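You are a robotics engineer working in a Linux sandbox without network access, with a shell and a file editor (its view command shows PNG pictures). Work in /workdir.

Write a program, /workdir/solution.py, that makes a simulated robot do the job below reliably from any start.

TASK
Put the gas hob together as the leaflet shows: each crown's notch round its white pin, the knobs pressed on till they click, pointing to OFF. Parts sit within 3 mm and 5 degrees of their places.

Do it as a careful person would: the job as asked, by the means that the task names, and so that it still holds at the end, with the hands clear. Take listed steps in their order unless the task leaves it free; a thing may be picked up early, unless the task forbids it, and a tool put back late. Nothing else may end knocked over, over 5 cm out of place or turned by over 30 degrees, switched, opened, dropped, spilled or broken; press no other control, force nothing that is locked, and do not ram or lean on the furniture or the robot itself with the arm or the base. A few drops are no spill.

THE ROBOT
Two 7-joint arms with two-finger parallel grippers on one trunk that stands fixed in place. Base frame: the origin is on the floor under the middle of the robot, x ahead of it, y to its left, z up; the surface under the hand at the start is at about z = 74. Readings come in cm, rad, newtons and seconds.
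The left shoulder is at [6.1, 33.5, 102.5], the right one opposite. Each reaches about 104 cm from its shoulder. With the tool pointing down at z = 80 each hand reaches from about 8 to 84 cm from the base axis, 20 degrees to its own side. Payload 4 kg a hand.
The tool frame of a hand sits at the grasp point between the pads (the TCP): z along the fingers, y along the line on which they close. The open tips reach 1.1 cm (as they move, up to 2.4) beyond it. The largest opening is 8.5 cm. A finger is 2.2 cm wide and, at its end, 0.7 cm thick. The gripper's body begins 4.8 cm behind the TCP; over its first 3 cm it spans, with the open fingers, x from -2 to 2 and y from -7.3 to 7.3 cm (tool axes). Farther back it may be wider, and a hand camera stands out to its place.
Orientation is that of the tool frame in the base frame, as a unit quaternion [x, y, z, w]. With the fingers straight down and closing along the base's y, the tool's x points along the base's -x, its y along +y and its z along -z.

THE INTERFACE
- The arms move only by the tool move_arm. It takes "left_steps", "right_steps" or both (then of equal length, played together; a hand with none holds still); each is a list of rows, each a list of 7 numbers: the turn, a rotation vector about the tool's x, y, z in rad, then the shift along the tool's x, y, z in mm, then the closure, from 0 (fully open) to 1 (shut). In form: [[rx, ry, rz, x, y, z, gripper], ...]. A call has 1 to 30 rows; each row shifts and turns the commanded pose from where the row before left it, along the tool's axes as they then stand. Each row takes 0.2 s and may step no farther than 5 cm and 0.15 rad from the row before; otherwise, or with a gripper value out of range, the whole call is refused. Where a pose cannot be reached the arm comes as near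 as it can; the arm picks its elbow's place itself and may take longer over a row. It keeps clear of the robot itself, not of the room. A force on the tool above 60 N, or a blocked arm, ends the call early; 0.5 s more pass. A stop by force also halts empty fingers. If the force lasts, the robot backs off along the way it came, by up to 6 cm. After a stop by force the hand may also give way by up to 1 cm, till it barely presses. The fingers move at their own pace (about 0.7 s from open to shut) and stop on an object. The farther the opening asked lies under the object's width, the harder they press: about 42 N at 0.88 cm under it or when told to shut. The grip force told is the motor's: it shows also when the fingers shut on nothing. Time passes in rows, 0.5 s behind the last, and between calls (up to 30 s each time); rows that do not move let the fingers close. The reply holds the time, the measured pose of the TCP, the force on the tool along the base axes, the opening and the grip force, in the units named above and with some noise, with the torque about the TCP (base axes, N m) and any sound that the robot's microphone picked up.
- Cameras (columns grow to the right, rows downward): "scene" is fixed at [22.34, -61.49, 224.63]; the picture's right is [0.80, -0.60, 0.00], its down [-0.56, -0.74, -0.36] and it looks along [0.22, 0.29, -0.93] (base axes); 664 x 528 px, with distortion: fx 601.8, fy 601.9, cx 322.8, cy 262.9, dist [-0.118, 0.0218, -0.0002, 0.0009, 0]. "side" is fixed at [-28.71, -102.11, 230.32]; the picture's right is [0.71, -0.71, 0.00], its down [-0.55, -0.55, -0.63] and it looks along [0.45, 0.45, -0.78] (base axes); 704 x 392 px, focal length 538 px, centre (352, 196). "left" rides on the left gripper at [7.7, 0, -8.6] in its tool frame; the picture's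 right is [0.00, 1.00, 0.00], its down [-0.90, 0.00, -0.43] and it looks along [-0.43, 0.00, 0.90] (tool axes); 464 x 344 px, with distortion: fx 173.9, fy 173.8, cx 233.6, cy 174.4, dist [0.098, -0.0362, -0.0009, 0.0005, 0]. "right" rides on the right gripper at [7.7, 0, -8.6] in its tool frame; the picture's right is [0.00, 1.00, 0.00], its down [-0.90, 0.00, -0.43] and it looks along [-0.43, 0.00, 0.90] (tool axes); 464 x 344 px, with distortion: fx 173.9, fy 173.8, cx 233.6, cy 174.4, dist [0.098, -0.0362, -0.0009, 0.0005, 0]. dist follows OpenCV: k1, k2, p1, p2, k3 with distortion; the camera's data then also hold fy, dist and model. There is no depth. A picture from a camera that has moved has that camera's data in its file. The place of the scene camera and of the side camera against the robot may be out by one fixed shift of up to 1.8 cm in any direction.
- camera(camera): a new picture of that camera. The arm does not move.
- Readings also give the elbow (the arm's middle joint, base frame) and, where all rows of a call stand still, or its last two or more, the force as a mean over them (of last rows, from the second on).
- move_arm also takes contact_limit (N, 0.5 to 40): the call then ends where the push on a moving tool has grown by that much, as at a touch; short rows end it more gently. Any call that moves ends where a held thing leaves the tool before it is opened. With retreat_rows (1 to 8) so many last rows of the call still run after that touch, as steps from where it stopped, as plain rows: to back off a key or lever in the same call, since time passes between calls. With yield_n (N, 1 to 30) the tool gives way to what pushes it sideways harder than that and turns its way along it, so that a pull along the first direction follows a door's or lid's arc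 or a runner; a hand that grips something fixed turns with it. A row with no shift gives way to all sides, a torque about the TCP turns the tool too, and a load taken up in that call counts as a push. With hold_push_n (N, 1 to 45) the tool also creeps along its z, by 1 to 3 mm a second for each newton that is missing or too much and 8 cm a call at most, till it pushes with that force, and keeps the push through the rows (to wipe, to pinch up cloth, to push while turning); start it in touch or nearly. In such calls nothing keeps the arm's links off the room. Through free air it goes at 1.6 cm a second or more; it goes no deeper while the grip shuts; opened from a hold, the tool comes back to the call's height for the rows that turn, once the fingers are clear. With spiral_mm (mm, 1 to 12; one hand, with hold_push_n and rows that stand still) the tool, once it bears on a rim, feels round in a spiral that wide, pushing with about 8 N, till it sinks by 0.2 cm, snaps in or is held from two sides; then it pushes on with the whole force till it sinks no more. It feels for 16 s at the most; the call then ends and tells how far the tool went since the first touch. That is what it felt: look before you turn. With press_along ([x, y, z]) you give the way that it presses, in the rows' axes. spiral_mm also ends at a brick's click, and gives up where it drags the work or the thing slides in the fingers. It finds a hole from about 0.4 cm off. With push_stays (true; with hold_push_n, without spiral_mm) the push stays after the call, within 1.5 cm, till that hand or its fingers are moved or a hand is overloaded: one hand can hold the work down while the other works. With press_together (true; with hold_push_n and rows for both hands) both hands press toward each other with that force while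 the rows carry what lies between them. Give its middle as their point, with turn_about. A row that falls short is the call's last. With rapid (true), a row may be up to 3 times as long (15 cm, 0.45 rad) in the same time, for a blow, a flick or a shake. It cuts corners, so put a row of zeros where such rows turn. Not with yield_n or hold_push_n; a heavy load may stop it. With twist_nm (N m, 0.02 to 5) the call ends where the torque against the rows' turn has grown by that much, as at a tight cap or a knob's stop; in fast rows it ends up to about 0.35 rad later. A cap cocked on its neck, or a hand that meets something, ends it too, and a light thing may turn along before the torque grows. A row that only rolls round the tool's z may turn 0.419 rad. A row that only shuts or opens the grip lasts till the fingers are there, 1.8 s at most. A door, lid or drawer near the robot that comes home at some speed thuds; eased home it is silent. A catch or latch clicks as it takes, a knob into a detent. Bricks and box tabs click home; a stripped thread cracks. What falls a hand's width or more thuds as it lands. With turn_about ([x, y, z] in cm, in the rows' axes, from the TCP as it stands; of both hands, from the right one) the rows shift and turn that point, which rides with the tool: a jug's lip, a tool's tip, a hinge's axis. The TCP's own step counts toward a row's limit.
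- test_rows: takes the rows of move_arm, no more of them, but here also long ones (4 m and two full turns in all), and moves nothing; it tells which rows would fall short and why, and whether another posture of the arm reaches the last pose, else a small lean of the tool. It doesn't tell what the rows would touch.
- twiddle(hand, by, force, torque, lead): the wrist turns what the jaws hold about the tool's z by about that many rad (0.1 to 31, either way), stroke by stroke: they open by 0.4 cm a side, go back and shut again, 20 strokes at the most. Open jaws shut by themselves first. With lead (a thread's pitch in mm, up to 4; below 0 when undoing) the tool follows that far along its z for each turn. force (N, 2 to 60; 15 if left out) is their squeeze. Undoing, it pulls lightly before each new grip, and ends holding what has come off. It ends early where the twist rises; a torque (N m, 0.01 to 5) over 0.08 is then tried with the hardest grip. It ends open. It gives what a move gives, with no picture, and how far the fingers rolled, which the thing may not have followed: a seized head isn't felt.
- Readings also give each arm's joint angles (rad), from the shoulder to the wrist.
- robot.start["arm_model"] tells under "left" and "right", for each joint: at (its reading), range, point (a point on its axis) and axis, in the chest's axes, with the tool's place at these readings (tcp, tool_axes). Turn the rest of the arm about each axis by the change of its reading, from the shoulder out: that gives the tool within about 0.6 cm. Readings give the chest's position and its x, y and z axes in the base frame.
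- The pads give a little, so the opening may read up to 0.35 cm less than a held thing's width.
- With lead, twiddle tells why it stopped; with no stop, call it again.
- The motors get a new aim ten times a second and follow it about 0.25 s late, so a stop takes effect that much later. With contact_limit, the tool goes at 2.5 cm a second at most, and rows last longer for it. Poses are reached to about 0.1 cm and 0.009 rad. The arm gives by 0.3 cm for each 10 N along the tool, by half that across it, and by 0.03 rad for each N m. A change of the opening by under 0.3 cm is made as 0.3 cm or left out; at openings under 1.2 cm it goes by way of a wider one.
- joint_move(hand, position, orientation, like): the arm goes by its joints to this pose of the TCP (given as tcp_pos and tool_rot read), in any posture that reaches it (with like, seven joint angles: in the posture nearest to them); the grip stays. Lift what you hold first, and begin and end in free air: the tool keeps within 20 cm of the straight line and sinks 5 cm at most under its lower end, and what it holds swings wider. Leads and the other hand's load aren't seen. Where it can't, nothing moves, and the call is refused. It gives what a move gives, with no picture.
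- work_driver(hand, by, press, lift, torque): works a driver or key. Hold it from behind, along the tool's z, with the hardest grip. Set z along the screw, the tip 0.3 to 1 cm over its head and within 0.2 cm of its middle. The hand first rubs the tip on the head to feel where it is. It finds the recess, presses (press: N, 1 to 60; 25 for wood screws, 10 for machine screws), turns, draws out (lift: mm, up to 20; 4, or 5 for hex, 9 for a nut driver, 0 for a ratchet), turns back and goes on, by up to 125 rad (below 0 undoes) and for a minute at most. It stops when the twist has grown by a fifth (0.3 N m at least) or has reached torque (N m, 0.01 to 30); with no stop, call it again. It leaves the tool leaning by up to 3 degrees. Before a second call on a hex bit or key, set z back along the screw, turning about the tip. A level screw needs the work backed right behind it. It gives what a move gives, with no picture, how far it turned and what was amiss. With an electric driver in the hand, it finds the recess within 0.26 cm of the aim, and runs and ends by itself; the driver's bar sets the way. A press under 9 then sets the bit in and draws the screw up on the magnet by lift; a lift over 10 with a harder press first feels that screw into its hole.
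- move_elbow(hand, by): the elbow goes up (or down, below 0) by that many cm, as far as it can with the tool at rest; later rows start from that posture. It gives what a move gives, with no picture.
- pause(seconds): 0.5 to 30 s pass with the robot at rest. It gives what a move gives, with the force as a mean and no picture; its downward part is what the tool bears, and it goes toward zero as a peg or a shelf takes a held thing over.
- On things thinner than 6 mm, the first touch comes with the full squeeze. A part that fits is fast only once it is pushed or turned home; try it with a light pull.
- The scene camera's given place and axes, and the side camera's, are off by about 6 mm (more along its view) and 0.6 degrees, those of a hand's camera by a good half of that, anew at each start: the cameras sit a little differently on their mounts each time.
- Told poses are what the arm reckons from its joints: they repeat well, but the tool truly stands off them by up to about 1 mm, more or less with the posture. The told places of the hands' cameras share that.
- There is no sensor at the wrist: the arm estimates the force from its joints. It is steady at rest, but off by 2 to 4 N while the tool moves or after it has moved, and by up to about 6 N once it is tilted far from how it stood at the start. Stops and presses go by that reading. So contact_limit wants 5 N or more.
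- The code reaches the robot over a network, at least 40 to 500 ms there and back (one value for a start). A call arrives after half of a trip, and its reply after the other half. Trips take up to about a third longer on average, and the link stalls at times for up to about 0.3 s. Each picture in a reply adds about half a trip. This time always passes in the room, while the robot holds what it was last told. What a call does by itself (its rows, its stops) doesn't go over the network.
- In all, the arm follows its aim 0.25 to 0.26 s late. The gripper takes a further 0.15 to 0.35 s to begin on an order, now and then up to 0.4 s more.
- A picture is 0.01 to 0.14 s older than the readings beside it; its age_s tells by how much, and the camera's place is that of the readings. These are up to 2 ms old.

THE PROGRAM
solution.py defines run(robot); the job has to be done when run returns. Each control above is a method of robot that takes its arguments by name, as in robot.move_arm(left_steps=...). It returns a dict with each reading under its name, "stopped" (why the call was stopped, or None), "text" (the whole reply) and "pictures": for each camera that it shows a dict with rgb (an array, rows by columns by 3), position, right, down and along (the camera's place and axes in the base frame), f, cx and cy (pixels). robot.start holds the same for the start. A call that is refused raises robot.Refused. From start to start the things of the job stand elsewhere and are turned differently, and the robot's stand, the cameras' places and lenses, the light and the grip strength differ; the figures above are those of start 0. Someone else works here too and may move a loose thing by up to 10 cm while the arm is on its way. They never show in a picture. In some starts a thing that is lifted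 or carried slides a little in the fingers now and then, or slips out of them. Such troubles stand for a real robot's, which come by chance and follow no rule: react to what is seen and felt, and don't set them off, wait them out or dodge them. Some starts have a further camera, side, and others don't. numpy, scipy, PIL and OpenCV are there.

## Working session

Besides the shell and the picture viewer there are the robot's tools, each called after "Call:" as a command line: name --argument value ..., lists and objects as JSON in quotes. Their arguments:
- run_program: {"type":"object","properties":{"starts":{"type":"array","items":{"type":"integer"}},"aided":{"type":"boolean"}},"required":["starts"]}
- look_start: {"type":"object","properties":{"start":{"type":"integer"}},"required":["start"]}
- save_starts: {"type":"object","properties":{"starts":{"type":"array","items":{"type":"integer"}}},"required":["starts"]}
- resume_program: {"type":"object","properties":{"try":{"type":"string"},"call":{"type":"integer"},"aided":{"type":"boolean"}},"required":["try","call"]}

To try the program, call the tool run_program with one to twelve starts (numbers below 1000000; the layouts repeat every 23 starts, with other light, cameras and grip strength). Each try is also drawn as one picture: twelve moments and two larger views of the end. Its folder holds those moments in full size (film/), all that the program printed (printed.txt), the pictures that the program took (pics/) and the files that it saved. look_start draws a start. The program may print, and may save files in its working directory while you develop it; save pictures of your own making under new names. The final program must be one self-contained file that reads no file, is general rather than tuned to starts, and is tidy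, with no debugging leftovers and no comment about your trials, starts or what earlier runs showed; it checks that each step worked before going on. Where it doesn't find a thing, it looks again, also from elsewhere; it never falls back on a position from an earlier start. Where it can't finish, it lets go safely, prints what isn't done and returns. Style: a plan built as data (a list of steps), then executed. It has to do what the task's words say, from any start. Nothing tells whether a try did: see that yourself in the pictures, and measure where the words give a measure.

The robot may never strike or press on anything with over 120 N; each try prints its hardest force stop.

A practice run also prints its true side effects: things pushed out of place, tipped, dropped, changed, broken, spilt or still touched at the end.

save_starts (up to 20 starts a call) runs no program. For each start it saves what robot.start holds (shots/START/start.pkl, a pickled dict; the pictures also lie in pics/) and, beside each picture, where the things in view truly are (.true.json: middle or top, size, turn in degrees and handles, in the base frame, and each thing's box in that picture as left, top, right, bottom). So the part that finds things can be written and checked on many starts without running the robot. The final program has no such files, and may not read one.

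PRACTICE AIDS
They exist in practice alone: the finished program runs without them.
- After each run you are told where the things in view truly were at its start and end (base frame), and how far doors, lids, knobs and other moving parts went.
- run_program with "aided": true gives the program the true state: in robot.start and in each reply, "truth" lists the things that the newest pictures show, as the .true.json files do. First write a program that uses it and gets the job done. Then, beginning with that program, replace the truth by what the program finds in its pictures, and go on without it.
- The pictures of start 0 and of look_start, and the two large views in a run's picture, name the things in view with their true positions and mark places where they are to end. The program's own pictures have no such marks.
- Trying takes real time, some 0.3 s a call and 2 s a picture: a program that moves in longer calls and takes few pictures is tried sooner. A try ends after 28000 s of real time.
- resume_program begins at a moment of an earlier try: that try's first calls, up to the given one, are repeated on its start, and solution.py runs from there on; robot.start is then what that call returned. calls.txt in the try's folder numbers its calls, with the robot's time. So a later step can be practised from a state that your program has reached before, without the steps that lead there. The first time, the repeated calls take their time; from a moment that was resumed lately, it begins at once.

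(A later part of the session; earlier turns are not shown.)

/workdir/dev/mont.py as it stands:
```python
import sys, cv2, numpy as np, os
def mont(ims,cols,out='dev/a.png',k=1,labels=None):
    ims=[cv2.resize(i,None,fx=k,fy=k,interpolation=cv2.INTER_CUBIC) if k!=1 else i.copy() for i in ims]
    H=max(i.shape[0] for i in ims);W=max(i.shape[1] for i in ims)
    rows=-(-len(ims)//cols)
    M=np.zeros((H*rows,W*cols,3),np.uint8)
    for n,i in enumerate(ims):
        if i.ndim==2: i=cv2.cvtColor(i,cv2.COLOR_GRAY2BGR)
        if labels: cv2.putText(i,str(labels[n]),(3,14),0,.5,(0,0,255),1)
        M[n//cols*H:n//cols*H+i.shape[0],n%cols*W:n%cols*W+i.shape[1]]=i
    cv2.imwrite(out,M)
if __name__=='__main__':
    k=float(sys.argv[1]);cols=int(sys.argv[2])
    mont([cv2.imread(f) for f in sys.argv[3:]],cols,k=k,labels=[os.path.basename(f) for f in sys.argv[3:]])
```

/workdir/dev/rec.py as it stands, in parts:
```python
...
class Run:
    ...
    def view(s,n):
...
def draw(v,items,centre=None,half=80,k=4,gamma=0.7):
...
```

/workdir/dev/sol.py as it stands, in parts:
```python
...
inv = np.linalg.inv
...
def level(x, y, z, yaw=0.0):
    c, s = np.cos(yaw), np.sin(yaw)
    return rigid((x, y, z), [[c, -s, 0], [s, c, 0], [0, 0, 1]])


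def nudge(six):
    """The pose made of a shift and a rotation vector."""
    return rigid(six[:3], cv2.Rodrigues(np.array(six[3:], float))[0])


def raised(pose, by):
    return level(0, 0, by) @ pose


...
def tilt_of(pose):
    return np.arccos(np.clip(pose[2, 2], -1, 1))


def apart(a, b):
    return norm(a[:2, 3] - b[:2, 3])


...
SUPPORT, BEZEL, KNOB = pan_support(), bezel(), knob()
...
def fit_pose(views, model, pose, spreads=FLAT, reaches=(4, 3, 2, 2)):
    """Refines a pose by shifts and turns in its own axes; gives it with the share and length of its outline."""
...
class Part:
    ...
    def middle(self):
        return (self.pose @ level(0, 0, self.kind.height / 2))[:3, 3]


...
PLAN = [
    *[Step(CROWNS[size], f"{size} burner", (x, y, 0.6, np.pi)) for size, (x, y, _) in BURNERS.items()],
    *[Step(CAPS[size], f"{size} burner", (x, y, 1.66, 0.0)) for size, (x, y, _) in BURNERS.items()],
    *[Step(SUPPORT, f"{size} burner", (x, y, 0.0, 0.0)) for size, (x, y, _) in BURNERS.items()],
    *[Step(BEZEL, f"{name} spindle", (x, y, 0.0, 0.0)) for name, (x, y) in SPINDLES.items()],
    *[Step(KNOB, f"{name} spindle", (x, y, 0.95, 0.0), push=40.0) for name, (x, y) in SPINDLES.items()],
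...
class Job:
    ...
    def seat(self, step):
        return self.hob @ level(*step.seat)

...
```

```bash
cd /workdir; for s in 3 5; do grep -E '^< (regard|inspect)|fit_held|lower [a-z]* ?[a-z]* touch' runs/010_start$s/trace.txt | grep -v empty | sed -E 's/\([^)]*\) held//; s/in hand \[[^]]*\]//; s/cpu.*//' | cut -c1-190; done
```

```text
  fit_held medium crown 0.012 shift [-0.   -0.02 -0.  ] tilt 0.0 turn 1.8 s 0.71
  fit_held medium crown 0.3 shift [-0.02 -0.02  0.01] tilt 0.5 turn 1.9 s 0.71
< regard  <medium crown [72.99 -1.4  80.72] yaw -178.3 tilt 0.5 s 0.71>  truth [73.0, -1.5, 81.6] yaw -89.0 tilt 0 ERR [-0.02  0.1  -0.08] dyaw 0.7 
  lower medium crown touch True miss [0.03 0.   0.45]
< inspect <medium crown [73.13 -1.5  78.65] yaw 177.9 tilt 0.6 s 0.74> truth [73.1, -1.5, 79.4] yaw -91.0 tilt 0 ERR [0.03 0.   0.05] dyaw -1.1 
  fit_held small crown 0.012 shift [-0.   -0.01 -0.  ] tilt 0.0 turn 1.9 s 0.77
  fit_held small crown 0.3 shift [ 0.05 -0.01 -0.06] tilt 1.0 turn 1.7 s 0.80
< regard  <small crown [57.54 -1.51 80.76] yaw -178.0 tilt 0.3 s 0.77>  truth [57.5, -1.6, 81.6] yaw -88.0 tilt 0 ERR [ 0.04  0.1  -0.04] dyaw 0.0 
  lower small crown touch True miss [ 0.02 -0.01  0.42]
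< inspect <small crown [57.35 -1.5  78.53] yaw 178.8 tilt 1.0 s 0.93> truth [57.3, -1.5, 79.4] yaw -91.0 tilt 0 ERR [ 0.05  0.02 -0.07] dyaw -0.2 
  lower large crown touch True miss [ 0.07 -0.12  0.78]
  fit_held large crown 0.012 shift [ 0.    0.02 -0.  ] tilt 0.0 turn 0.4 s 0.77
  fit_held large crown 0.3 shift [ 0.03  0.01 -0.02] tilt 0.0 turn 0.4 s 0.76
< regard  <large crown [ 73.08 -18.45  80.65] yaw -179.7 tilt 0.4 s 0.77>  truth [73.1, -18.5, 81.5] yaw -91.0 tilt 0 ERR [-0.02  0.05 -0.05] dyaw 1.3 
  lower large crown touch True miss [-0.01 -0.05  0.42]
< inspect <large crown [ 73.07 -18.5   78.55] yaw 179.5 tilt 0.2 s 0.70> truth [73.1, -18.5, 79.4] yaw -91.0 tilt 0 ERR [-0.04 -0.   -0.05] dyaw 0.5 
  fit_held medium cap 0.012 shift [-0.02  0.02 -0.02] tilt 0.0 turn 0.0 s 1.00
  fit_held medium cap 0.3 shift [ 0.01  0.02 -0.08] tilt 0.4 turn 0.0 s 1.00
< regard  <medium cap [66.15 -1.52 80.92] yaw 29.6 tilt 0.2 s 1.00>  truth [66.2, -1.5, 81.7] yaw 118.0 tilt 0 ERR [-0.05 -0.01 -0.08] dyaw  
  lower medium cap touch False miss [0.   0.08 0.3 ]
< inspect <medium cap [73.01 -1.4  79.6 ] yaw 0.9 tilt 1.8 s 0.84> truth [73.0, -1.4, 80.3] yaw 118.0 tilt 0 ERR [-0.01  0.    0.  ] dyaw  
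  fit_held small cap 0.012 shift [-0.01  0.01 -0.01] tilt 0.0 turn 0.0 s 1.00
  fit_held small cap 0.3 shift [ 0.01  0.01 -0.04] tilt 0.4 turn 0.0 s 1.00
< regard  <small cap [52.33 -1.47 81.13] yaw 29.7 tilt 0.5 s 1.00>  truth [52.3, -1.5, 81.9] yaw 75.0 tilt 0 ERR [ 0.02  0.03 -0.07] dyaw  
  lower small cap touch True miss [0.01 0.03 0.47]
< inspect <small cap [57.26 -1.42 79.59] yaw -0.0 tilt 0.9 s 0.92> truth [57.3, -1.4, 80.3] yaw 76.0 tilt 0 ERR [-0.05 -0.03 -0.01] dyaw  
  fit_held large cap 0.012 shift [-0.    0.01 -0.01] tilt 0.1 turn -0.0 s 1.00
  fit_held large cap 0.3 shift [ 0.02  0.01 -0.05] tilt 0.4 turn -0.0 s 1.00
< regard  <large cap [ 66.24 -18.51  80.91] yaw 14.6 tilt 0.2 s 1.00>  truth [66.3, -18.5, 81.7] yaw 29.0 tilt 0 ERR [-0.05 -0.01 -0.09] dyaw  
  lower large cap touch True miss [-0.02 -0.06  0.49]
< inspect <large cap [ 73.04 -18.53  79.65] yaw 2.2 tilt 0.4 s 0.92> truth [73.0, -18.5, 80.3] yaw 28.0 tilt 0 ERR [ 0.05 -0.02  0.05] dyaw  
  fit_held pan support 0.012 shift [-0.02  0.03  0.03] tilt 0.2 turn 0.1 s 0.90
  fit_held pan support 0.3 shift [-0.02  0.03  0.04] tilt 0.2 turn 0.1 s 0.90
< regard  <pan support [73.08 -1.44 79.12] yaw 179.9 tilt 0.3 s 0.90>  truth [73.1, -1.5, 81.5] yaw 90.0 tilt 0 ERR [-0.03  0.06 -0.08] dyaw -0.1 
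  lower pan support touch True miss [ 0.04 -0.05  0.35]
< inspect <pan support [73.1  -1.52 77.92] yaw -0.2 tilt 0.2 s 0.86> truth [73.1, -1.6, 80.3] yaw 90.0 tilt 0 ERR [-0.    0.08 -0.08] dyaw -0.2 
  fit_held pan support 0.012 shift [-0.02  0.04  0.02] tilt 0.2 turn -0.2 s 0.75
  fit_held pan support 0.3 shift [-0.02  0.04  0.03] tilt 0.2 turn -0.2 s 0.74
< regard  <pan support [57.14 -1.54 79.14] yaw 179.5 tilt 0.3 s 0.75>  truth [57.1, -1.6, 81.6] yaw 90.0 tilt 0 ERR [ 0.04  0.07 -0.16] dyaw -0.5 
  lower pan support touch True miss [ 0.09 -0.    0.3 ]
< inspect <pan support [57.43 -1.46 77.9 ] yaw -0.1 tilt 0.2 s 0.79> truth [57.4, -1.5, 80.3] yaw 90.0 tilt 0 ERR [ 0.02  0.05 -0.1 ] dyaw -0.1 
  fit_held pan support 0.012 shift [-0.03  0.02 -0.  ] tilt 0.1 turn -0.0 s 0.89
  fit_held pan support 0.3 shift [-0.04  0.02  0.  ] tilt 0.1 turn -0.0 s 0.89
< regard  <pan support [ 73.05 -18.46  79.13] yaw 179.7 tilt 0.3 s 0.89>  truth [73.1, -18.5, 81.5] yaw 90.0 tilt 0 ERR [-0.06  0.03 -0.07] dyaw -0.3 
  lower pan support touch True miss [0.09 0.02 0.34]
< inspect <pan support [ 73.11 -18.44  77.93] yaw 0.1 tilt 0.0 s 0.81> truth [73.1, -18.5, 80.3] yaw 90.0 tilt 0 ERR [ 0.01  0.06 -0.07] dyaw 0.1 
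  fit_held bezel 0.012 shift [-0.01  0.02 -0.01] tilt 0.0 turn -0.0 s 0.80
  fit_held bezel 0.3 shift [ 0.02  0.03 -0.06] tilt 1.6 turn 0.0 s 0.81
< regard  <bezel [ 55.24 -13.51  80.6 ] yaw -44.9 tilt 0.3 s 0.80>  truth [55.3, -13.6, 81.2] yaw 144.0 tilt 0 ERR [-0.06  0.09 -0.15] dyaw  
  lower bezel touch False miss [ 0.02 -0.02  0.4 ]
< inspect <bezel [ 55.13 -13.6   78.02] yaw 0.5 tilt 0.4 s 0.83> truth [55.1, -13.6, 78.4] yaw 144.0 tilt 0 ERR [ 0.03 -0.    0.07] dyaw  
  fit_held bezel 0.012 shift [-0.02 -0.   -0.01] tilt 0.0 turn -0.0 s 0.82
  fit_held bezel 0.3 shift [-0.04 -0.   -0.02] tilt 0.5 turn -0.0 s 0.86
< regard  <bezel [ 58.77 -18.8   80.82] yaw 30.1 tilt 0.2 s 0.82>  truth [58.8, -18.8, 81.3] yaw 71.0 tilt 0 ERR [-0.03 -0.   -0.03] dyaw  
  lower bezel touch True miss [-0.02 -0.01  0.39]
< inspect <bezel [ 58.8  -18.83  77.95] yaw 0.0 tilt 0.5 s 0.83> truth [58.8, -18.8, 78.4] yaw 71.0 tilt 0 ERR [ 0.   -0.02 -0.  ] dyaw  
  fit_held bezel 0.012 shift [-0.02  0.01 -0.02] tilt 0.0 turn -0.0 s 0.73
  fit_held bezel 0.3 shift [ 0.01  0.01 -0.12] tilt 1.1 turn 0.0 s 0.91
< regard  <bezel [ 55.14 -24.    80.74] yaw 14.6 tilt 0.3 s 0.73>  truth [55.1, -24.0, 81.2] yaw -156.0 tilt 0 ERR [ 0.04 -0.   -0.01] dyaw  
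  lower bezel touch True miss [-0.01 -0.01  0.44]
< inspect <bezel [ 55.08 -23.98  78.04] yaw -0.0 tilt 0.9 s 0.90> truth [55.0, -24.0, 78.4] yaw -155.0 tilt 0 ERR [0.09 0.01 0.09] dyaw  
  fit_held knob 0.012 shift [0.01 0.   0.  ] tilt 0.0 turn -0.0 s 1.00
  fit_held knob 0.3 shift [-0.02  0.    0.06] tilt 0.2 turn -0.0 s 1.00
< regard  <knob [ 55.07 -18.64  80.89] yaw -0.0 tilt 0.2 s 1.00>  truth [55.1, -18.6, 82.4] yaw -90.0 tilt 0 ERR [-0.03 -0.04 -0.06] dyaw -0.0 
  lower knob touch True miss [-0.02  0.    0.48]
< inspect <knob [ 55.01 -13.6   78.37] yaw -30.0 tilt 2.8 s 0.48> truth [55.0, -13.6, 80.4] yaw -90.0 tilt 0 ERR [ 0.03  0.07 -0.58] dyaw -30.0 
  fit_held knob 0.012 shift [0.   0.02 0.  ] tilt 0.0 turn -0.0 s 1.00
  fit_held knob 0.3 shift [-0.06  0.02  0.13] tilt 1.0 turn -0.0 s 1.00
< regard  <knob [ 53.82 -18.73  80.82] yaw -0.2 tilt 0.2 s 1.00>  truth [53.9, -18.7, 82.3] yaw -90.0 tilt 0 ERR [-0.08 -0.03 -0.03] dyaw -0.2 
  lower knob touch True miss [-0.01 -0.05  0.5 ]
< inspect <knob [ 58.85 -18.79  78.47] yaw -29.8 tilt 3.3 s 0.49> truth [58.8, -18.8, 80.4] yaw -90.0 tilt 0 ERR [ 0.07  0.09 -0.48] dyaw -29.8 
  fit_held knob 0.012 shift [0.01 0.01 0.  ] tilt 0.0 turn -0.0 s 1.00
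  fit_held knob 0.3 shift [-0.04  0.01  0.11] tilt 1.2 turn -0.0 s 1.00
< regard  <knob [ 55.15 -28.93  80.88] yaw -0.5 tilt 0.7 s 1.00>  truth [55.2, -29.0, 82.4] yaw -91.0 tilt 0 ERR [-0.07  0.06 -0.07] dyaw 0.5 
  lower knob touch True miss [ 0.   -0.05  0.51]
< inspect <knob [ 54.98 -23.97  78.91] yaw -0.1 tilt 0.4 s 0.88> truth [55.0, -24.0, 80.4] yaw -90.0 tilt 0 ERR [-0.03  0.02 -0.04] dyaw -0.1 
  fit_held medium crown 0.012 shift [-0.01  0.01 -0.  ] tilt 0.0 turn 1.0 s 0.70
  fit_held medium crown 0.3 shift [-0.04  0.01  0.03] tilt 0.2 turn 1.1 s 0.71
< regard  <medium crown [72.96  8.48 80.55] yaw -178.9 tilt 0.4 s 0.70>  truth [73.1, 8.5, 81.4] yaw -89.0 tilt 0 ERR [-0.14 -0.02 -0.05] dyaw 0.1 
  lower medium crown touch True miss [ 0.12 -0.    0.41]
< inspect <medium crown [73.01  8.56 78.46] yaw 180.0 tilt 0.5 s 0.72> truth [73.1, 8.5, 79.4] yaw -90.0 tilt 0 ERR [-0.08  0.07 -0.14] dyaw -0.0 
  lower small crown touch True miss [ 0.03 -0.07  0.92]
  fit_held small crown 0.012 shift [-0.02  0.01 -0.02] tilt 0.0 turn 0.9 s 0.80
  fit_held small crown 0.3 shift [ 0.04  0.01 -0.12] tilt 0.6 turn 0.8 s 0.82
< regard  <small crown [57.21  8.54 80.53] yaw -179.4 tilt 0.3 s 0.80>  truth [57.2, 8.5, 81.4] yaw -91.0 tilt 0 ERR [ 0.01  0.05 -0.07] dyaw 1.6 
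  lower small crown touch False miss [ 0.01 -0.    0.4 ]
< inspect <small crown [57.21  8.5  78.57] yaw 179.0 tilt 0.7 s 0.86> truth [57.2, 8.5, 79.4] yaw -91.0 tilt 0 ERR [ 0.    0.01 -0.03] dyaw 0.0 
  lower large crown touch True miss [-0.01  0.    0.9 ]
  fit_held large crown 0.012 shift [0.01 0.   0.01] tilt 0.0 turn 1.3 s 0.72
  fit_held large crown 0.3 shift [ 0.08  0.   -0.05] tilt 0.4 turn 1.2 s 0.69
< regard  <large crown [72.92 -8.53 80.55] yaw -179.1 tilt 0.3 s 0.72>  truth [73.0, -8.5, 81.4] yaw -89.0 tilt 0 ERR [-0.07 -0.03 -0.05] dyaw -0.1 
  lower large crown touch True miss [0.03 0.04 0.39]
< inspect <large crown [73.01 -8.42 78.55] yaw -179.0 tilt 0.8 s 0.73> truth [73.1, -8.5, 79.4] yaw -89.0 tilt 0 ERR [-0.08  0.08 -0.05] dyaw 0.0 
  fit_held medium cap 0.012 shift [-0.01  0.01  0.01] tilt 0.0 turn 0.0 s 0.46
  fit_held medium cap 0.3 shift [-0.16  0.01  0.24] tilt 0.7 turn 0.0 s 1.00
< regard  <medium cap [66.04  8.45 80.51] yaw 29.8 tilt 0.6 s 1.00>  truth [66.1, 8.4, 81.2] yaw 131.0 tilt 1 ERR [-0.06  0.05  0.01] dyaw  
  lower medium cap touch True miss [0.06 0.01 0.35]
< inspect <medium cap [73.19  8.8  80.31] yaw 1.4 tilt 10.6 s 0.68> truth [73.1, 8.5, 80.3] yaw 132.0 tilt 0 ERR [-0.04  0.3   0.7 ] dyaw  
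  fit_held small cap 0.012 shift [-0.01  0.   -0.01] tilt 0.0 turn 0.0 s 1.00
  fit_held small cap 0.3 shift [ 0.01  0.   -0.04] tilt 0.4 turn 0.0 s 1.00
< regard  <small cap [50.12  8.53 81.19] yaw 44.8 tilt 0.4 s 1.00>  truth [50.2, 8.6, 82.0] yaw 104.0 tilt 1 ERR [-0.08 -0.08 -0.11] dyaw  
  lower small cap touch True miss [0.   0.02 0.59]
< inspect <small cap [57.25  8.63 79.65] yaw 2.2 tilt 2.5 s 0.85> truth [57.3, 8.6, 80.3] yaw 103.0 tilt 0 ERR [-0.04  0.    0.05] dyaw  
  fit_held large cap 0.012 shift [0.02 0.01 0.01] tilt 0.0 turn -0.0 s 0.98
  fit_held large cap 0.3 shift [ 0.05  0.01 -0.  ] tilt 0.5 turn -0.0 s 0.98
< regard  <large cap [65.93 -8.48 80.85] yaw 14.8 tilt 0.2 s 0.98>  truth [66.0, -8.5, 81.6] yaw -30.0 tilt 0 ERR [-0.07  0.02 -0.05] dyaw  
  lower large cap touch True miss [ 0.01 -0.02  0.35]
< inspect <large cap [73.03 -8.45 79.63] yaw -2.4 tilt 1.6 s 0.90> truth [73.0, -8.5, 80.3] yaw -30.0 tilt 0 ERR [0.05 0.05 0.03] dyaw  
  fit_held pan support 0.012 shift [0.04 0.02 0.02] tilt 0.1 turn -0.1 s 0.90
  fit_held pan support 0.3 shift [0.05 0.02 0.02] tilt 0.1 turn -0.1 s 0.90
< regard  <pan support [73.05  8.46 79.07] yaw 179.7 tilt 0.4 s 0.90>  truth [73.1, 8.5, 81.6] yaw -90.0 tilt 0 ERR [-0.03 -0.04 -0.23] dyaw -0.3 
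  lower pan support touch True miss [0.06 0.04 0.28]
< inspect <pan support [72.97  8.59 77.78] yaw 0.3 tilt 0.4 s 0.82> truth [73.0, 8.5, 80.3] yaw -89.0 tilt 0 ERR [-0.02  0.09 -0.22] dyaw -0.7 
  fit_held pan support 0.012 shift [0.03 0.03 0.03] tilt 0.1 turn -0.1 s 0.89
  fit_held pan support 0.3 shift [0.03 0.02 0.04] tilt 0.2 turn -0.1 s 0.89
< regard  <pan support [57.15  8.54 79.12] yaw 179.7 tilt 0.5 s 0.89>  truth [57.2, 8.5, 81.6] yaw -90.0 tilt 0 ERR [-0.03  0.04 -0.18] dyaw -0.3 
  lower pan support touch True miss [-0.02  0.02  0.34]
< inspect <pan support [57.11  8.53 77.85] yaw -0.3 tilt 0.2 s 0.86> truth [57.2, 8.5, 80.3] yaw -90.0 tilt 0 ERR [-0.08  0.02 -0.15] dyaw -0.3 
  fit_held pan support 0.012 shift [-0.04  0.01  0.  ] tilt 0.1 turn 0.1 s 0.87
  fit_held pan support 0.3 shift [-0.04  0.01  0.01] tilt 0.1 turn 0.1 s 0.87
< regard  <pan support [73.01 -8.48 78.99] yaw 179.9 tilt 0.2 s 0.87>  truth [73.0, -8.5, 81.4] yaw -90.0 tilt 0 ERR [ 0.    0.02 -0.11] dyaw -0.1 
  lower pan support touch True miss [-0.07 -0.05  0.32]
< inspect <pan support [72.93 -8.5  77.88] yaw -0.1 tilt 0.1 s 0.81> truth [72.9, -8.5, 80.3] yaw -90.0 tilt 0 ERR [ 0.04 -0.   -0.12] dyaw -0.1 
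  fit_held bezel 0.012 shift [0.   0.01 0.  ] tilt 0.0 turn -0.0 s 0.79
  fit_held bezel 0.3 shift [-0.03  0.01  0.07] tilt 0.1 turn -0.0 s 0.81
< regard  <bezel [54.93 -3.58 80.58] yaw -30.2 tilt 0.2 s 0.79>  truth [55.0, -3.6, 81.1] yaw 115.0 tilt 0 ERR [-0.07  0.02 -0.07] dyaw  
  lower bezel touch True miss [ 0.09 -0.02  0.42]
< inspect <bezel [55.08 -3.63 78.03] yaw 0.4 tilt 0.4 s 0.88> truth [55.1, -3.6, 78.4] yaw 115.0 tilt 0 ERR [-0.02 -0.03  0.08] dyaw  
  fit_held bezel 0.012 shift [-0.01  0.   -0.01] tilt 0.0 turn -0.0 s 0.78
  fit_held bezel 0.3 shift [ 0.05  0.01 -0.11] tilt 0.8 turn -0.0 s 0.82
< regard  <bezel [58.64 -8.75 80.66] yaw 29.9 tilt 0.6 s 0.78>  truth [58.7, -8.7, 81.2] yaw 144.0 tilt 1 ERR [-0.07 -0.05 -0.09] dyaw  
  lower bezel touch True miss [0.01 0.01 0.34]
< inspect <bezel [58.94 -8.76 78.1 ] yaw -1.2 tilt 2.2 s 0.85> truth [58.9, -8.8, 78.4] yaw 144.0 tilt 0 ERR [0.06 0.04 0.15] dyaw  
  fit_held bezel 0.012 shift [ 0.   -0.01  0.  ] tilt 0.0 turn -0.0 s 0.87
  fit_held bezel 0.3 shift [ 0.13 -0.01 -0.14] tilt 1.6 turn 0.0 s 0.88
< regard  <bezel [ 54.87 -13.93  80.83] yaw 14.7 tilt 0.6 s 0.87>  truth [54.9, -14.0, 81.3] yaw 50.0 tilt 1 ERR [-0.03  0.06 -0.02] dyaw  
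  lower bezel touch True miss [-0.02 -0.03  0.35]
< inspect <bezel [ 54.99 -14.01  77.95] yaw -1.0 tilt 2.3 s 0.84> truth [55.1, -14.0, 78.4] yaw 51.0 tilt 0 ERR [-0.1  -0.01  0.  ] dyaw  
  fit_held knob 0.012 shift [0.   0.02 0.  ] tilt 0.0 turn -0.0 s 0.89
  fit_held knob 0.3 shift [-0.02  0.02  0.04] tilt 0.1 turn -0.0 s 0.89
< regard  <knob [50.   -3.58 80.88] yaw -0.3 tilt 0.4 s 0.89>  truth [50.1, -3.6, 82.4] yaw -90.0 tilt 0 ERR [-0.1   0.01 -0.07] dyaw -0.3 
  lower knob touch True miss [ 0.03 -0.03  0.57]
< inspect <knob [54.95 -3.52 78.9 ] yaw 23.1 tilt 5.1 s 0.58> truth [55.0, -3.6, 80.4] yaw -90.0 tilt 0 ERR [-0.   -0.04 -0.05] dyaw 23.1 
  fit_held knob 0.012 shift [-0.01  0.   -0.  ] tilt 0.0 turn -0.0 s 0.96
  fit_held knob 0.3 shift [-0.11  0.    0.12] tilt 0.3 turn 0.0 s 0.96
< regard  <knob [53.68 -8.78 80.83] yaw -0.3 tilt 0.3 s 0.96>  truth [53.7, -8.8, 82.4] yaw -90.0 tilt 0 ERR [-0.01  0.02 -0.12] dyaw -0.3 
  lower knob touch True miss [-0.03 -0.03  0.47]
< inspect <knob [58.8  -8.77 79.01] yaw 0.3 tilt 0.3 s 0.89> truth [58.8, -8.8, 80.4] yaw -90.0 tilt 0 ERR [0.01 0.03 0.06] dyaw 0.3 
  lower knob touch True miss [0.03 0.08 1.19]
  fit_held knob 0.012 shift [0. 0. 0.] tilt 0.0 turn -0.0 s 1.00
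  fit_held knob 0.3 shift [-0.05  0.    0.12] tilt 0.1 turn 0.0 s 1.00
< regard  <knob [52.47 -9.65 80.8 ] yaw -0.3 tilt 0.4 s 1.00>  truth [52.5, -9.7, 82.3] yaw -90.0 tilt 0 ERR [-0.02  0.05 -0.06] dyaw -0.3 
  lower knob touch True miss [0.03 0.03 0.57]
< inspect <knob [ 54.92 -13.95  78.47] yaw -46.2 tilt 1.6 s 0.45> truth [55.0, -14.0, 80.4] yaw -90.0 tilt 0 ERR [-0.04  0.06 -0.48] dyaw -46.2 
```

```bash
cd /workdir; cat > dev/t_insp.py <<'EOF'
from rec import *
from mont import mont
import sys,collections
out=collections.defaultdict(list);ims=[]
for a in sys.argv[1:]:
    n,st=a.split(':')
    R=Run(n,st)
    for note in R.notes:
        if note[0]=='inspect':
            step=PLAN[note[2]];k=step.kind;seat=note[3]@level(*step.seat)
            cams=[i+1 for i in range(note[1]) if R.calls[i][0]=='camera'][-2:]
            vs=[R.view(c) for c in cams]
            ims.append(draw(vs[0],[(k.model,seat,(0,0,255))],Part(k,seat).middle(),half=48 if k is not SUPPORT else 96,k=2 if k is SUPPORT else 4)) if st=='5' else 0
            for name,views in (('1',vs[:1]),('1',vs[1:]),('2',vs)):
              for hyp,h in (('ok',seat),('low',raised(seat,-k.ledge)),('tilt',seat@nudge([0.1,0,-k.ledge/2,0,k.ledge/2/k.radius,0]))):
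                p,sh,L=fit_pose(views,k.model,h,(0.1,0.1,0.01,0.002,0.002,0.1),(3,2,2))
                q,sh2,L=fit_pose(views,k.model,h,(0.2,0.2,0.2,0.03,0.03,0.1),(5,3,2,2))
                d=inv(h)@q
                out[k.family,name,hyp].append([sh,apart(p,h),sh2,apart(q,h),d[2,3],np.degrees(tilt_of(d))])
for key in sorted(out):
    E=np.array(out[key]);print(key,len(E),'min',E.min(0).round(2),'max',E.max(0).round(2))
mont(ims,5,k=0.8)
EOF
python3 dev/t_insp.py 10:3 10:4 10:5 10:6
```

```text
('bezel', '1', 'low') 12 min [ 0.26  0.07  0.36  0.06 -0.02  0.18] max [0.48 0.32 0.82 0.27 0.63 2.82]
('bezel', '1', 'ok') 12 min [ 0.68  0.03  0.81  0.04 -0.08  0.42] max [0.86 0.14 0.92 0.21 0.2  2.36]
('bezel', '1', 'tilt') 12 min [ 0.24  0.05  0.47  0.04 -0.    2.46] max [0.66 0.31 0.83 0.42 0.46 6.81]
('bezel', '2', 'low') 6 min [0.26 0.07 0.81 0.03 0.67 0.46] max [0.42 0.32 0.89 0.18 0.85 2.2 ]
('bezel', '2', 'ok') 6 min [ 0.69  0.03  0.82  0.05 -0.01  0.34] max [0.82 0.11 0.88 0.21 0.18 2.  ]
('bezel', '2', 'tilt') 6 min [0.27 0.05 0.47 0.05 0.25 0.92] max [0.5  0.29 0.85 0.21 0.47 7.59]
('cap', '1', 'low') 12 min [0.21 0.09 0.69 0.01 0.35 0.05] max [0.53 0.41 1.   0.3  1.13 1.5 ]
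('cap', '1', 'ok') 12 min [ 0.47  0.03  0.68  0.03 -0.09  0.32] max [0.95 0.17 1.   0.31 0.65 1.46]
('cap', '1', 'tilt') 12 min [ 0.49  0.04  0.59  0.04 -0.    0.71] max [0.92 0.29 1.   0.31 0.9  4.26]
('cap', '2', 'low') 6 min [0.2  0.07 0.55 0.03 0.49 0.38] max [0.46 0.3  0.93 0.13 0.62 2.08]
('cap', '2', 'ok') 6 min [ 0.54  0.04  0.56  0.04 -0.03  0.4 ] max [0.93 0.13 0.92 0.17 0.17 2.18]
('cap', '2', 'tilt') 6 min [0.31 0.03 0.58 0.06 0.16 0.04] max [0.76 0.29 0.93 0.21 0.36 5.96]
('crown', '1', 'low') 20 min [ 0.16  0.05  0.36  0.03 -0.27  0.4 ] max [0.53 0.42 0.89 0.3  0.84 7.56]
('crown', '1', 'ok') 20 min [ 0.64  0.02  0.58  0.   -0.08  0.11] max [0.96 0.16 0.96 0.16 0.18 1.34]
('crown', '1', 'tilt') 20 min [ 0.17  0.11  0.27  0.09 -0.19  0.91] max [0.63 0.41 0.88 0.34 0.65 7.82]
('crown', '2', 'low') 10 min [ 0.17  0.09  0.27  0.04 -0.05  0.39] max [ 0.43  0.37  0.91  0.42  0.89 12.17]
('crown', '2', 'ok') 10 min [ 0.66  0.01  0.7   0.04 -0.05  0.18] max [0.93 0.15 0.93 0.12 0.12 1.29]
('crown', '2', 'tilt') 10 min [0.17 0.15 0.54 0.09 0.29 3.79] max [0.53 0.38 0.93 0.29 0.53 9.23]
('knob', '1', 'low') 12 min [0.27 0.09 0.41 0.08 0.02 0.28] max [0.6  0.24 0.95 0.24 0.73 2.29]
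('knob', '1', 'ok') 12 min [ 0.8   0.02  0.8   0.03 -0.08  0.05] max [0.98 0.09 0.98 0.09 0.03 0.99]
('knob', '1', 'tilt') 12 min [ 0.16  0.06  0.27  0.04 -0.12  0.41] max [0.58 0.22 0.67 0.34 0.34 1.74]
('knob', '2', 'low') 6 min [0.28 0.04 0.38 0.03 0.15 0.06] max [0.42 0.25 0.9  0.17 1.1  2.18]
('knob', '2', 'ok') 6 min [ 0.83  0.01  0.84  0.02 -0.01  0.16] max [0.92 0.07 0.92 0.07 0.14 0.42]
('knob', '2', 'tilt') 6 min [ 0.28  0.09  0.31  0.13 -0.08  0.67] max [0.34 0.25 0.56 0.29 0.55 4.42]
('support', '1', 'low') 12 min [0.36 0.04 0.75 0.02 0.25 0.03] max [0.75 0.3  0.89 0.22 0.4  0.36]
('support', '1', 'ok') 12 min [ 0.76  0.01  0.76  0.02 -0.15  0.01] max [ 0.89  0.19  0.89  0.21 -0.01  0.35]
('support', '1', 'tilt') 12 min [0.6  0.03 0.76 0.03 0.05 1.48] max [0.83 0.29 0.89 0.19 0.19 2.11]
('support', '2', 'low') 6 min [0.32 0.09 0.79 0.01 0.28 0.03] max [0.54 0.32 0.86 0.18 0.38 0.36]
('support', '2', 'ok') 6 min [ 0.79  0.01  0.79  0.01 -0.13  0.03] max [ 0.86  0.16  0.86  0.18 -0.03  0.36]
('support', '2', 'tilt') 6 min [0.58 0.07 0.79 0.04 0.07 1.42] max [0.79 0.26 0.86 0.16 0.17 2.  ]
```

View /workdir/dev/a.png

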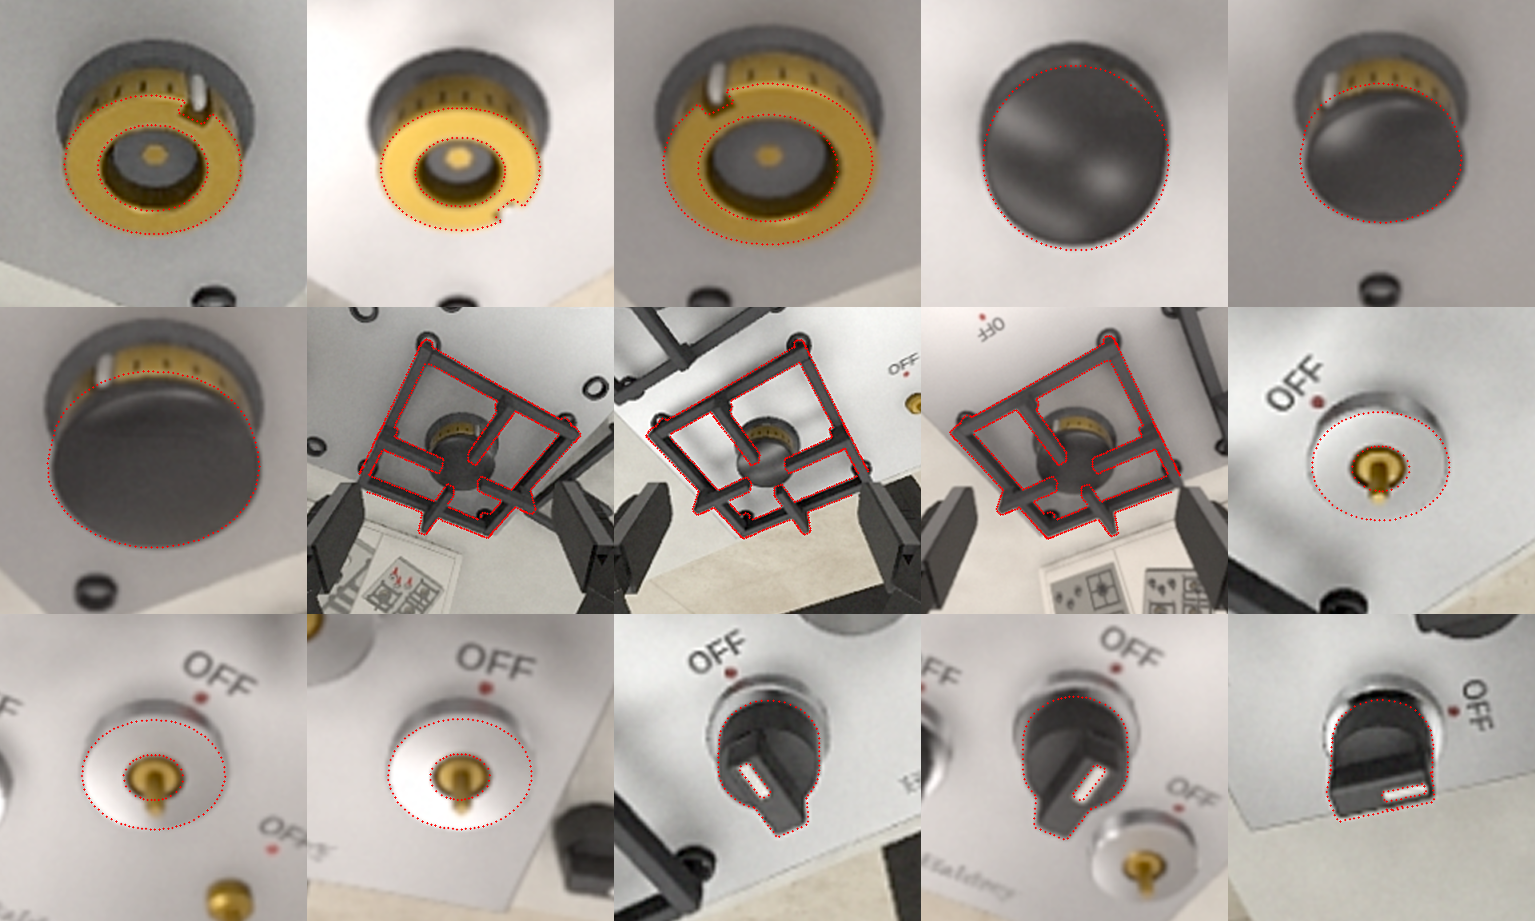

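```bash
cd /workdir; grep -h -B1 "left the tool" runs/*/trace.txt | grep -v '^--' | sed -E 's/ q \[[^]]*\]//' | cut -c1-210; grep -c "left the tool" runs/*/trace.txt; grep -h "no longer" runs/*/printed.txt
```

```text
> put <right cost 0.21 final True w 5.3 lean 10 pick [ 67.4 -68.8  76.5] yaw -31 put [ 72.8 -11.6  82.1] yaw 15> medium cap on the medium burner
  #87 move_arm right n=29  t 209.3 [67.35, -68.69, 83.11] F [2.5, 1.4, 1.1] op 4.05 0.8 stopped in row 5 (right hand): the held thing left the tool; the commanded pose is now the measured one stopped in row 5 (
> put <right cost 2.20 final True w 0.64 lean 30 pick [ 84.5 -51.4  80. ] yaw -56 put [ 69.3 -28.6  84. ] yaw 0> pan support on the large burner
  #171 move_arm right n=24  t 387.1 [84.53, -51.41, 86.49] F [4.3, -0.8, 0.1] op 0.0 29.8 stopped in row 5 (right hand): the held thing left the tool; the commanded pose is now the measured one stopped in row 5
> set_down left ([48.99  2.98 73.9 ] yaw -45.00)
  #59 move_arm left n=27  t 145.4 [68.01, 24.0, 82.04] F [-0.9, 0.5, 3.2] op 0.36 1.7 stopped in row 6 (left hand): the held thing left the tool; the commanded pose is now the measured one
> seat_part left ([ 57.19 -11.52  77.9 ] yaw -180.00) pan support on the small burner
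  #153 move_arm left n=21  t 349.6 [59.66, 10.12, 86.68] F [1.4, 0.6, -0.4] op 0.0 30.7 stopped in row 4 (left hand): the held thing left the tool; the commanded pose is now the measured one
runs/007_start0/trace.txt:0
runs/008_start0/trace.txt:2
runs/008_start10/trace.txt:0
runs/009_start0/trace.txt:2
runs/009_start1/trace.txt:0
runs/009_start2/trace.txt:0
runs/009_start3/trace.txt:0
runs/010_start3/trace.txt:0
runs/010_start4/trace.txt:0
runs/010_start5/trace.txt:0
runs/010_start6/trace.txt:0
knob on the left spindle: the knob is no longer where it was
knob on the left spindle: the knob is no longer where it was
knob on the left spindle: the knob is no longer where it was
```

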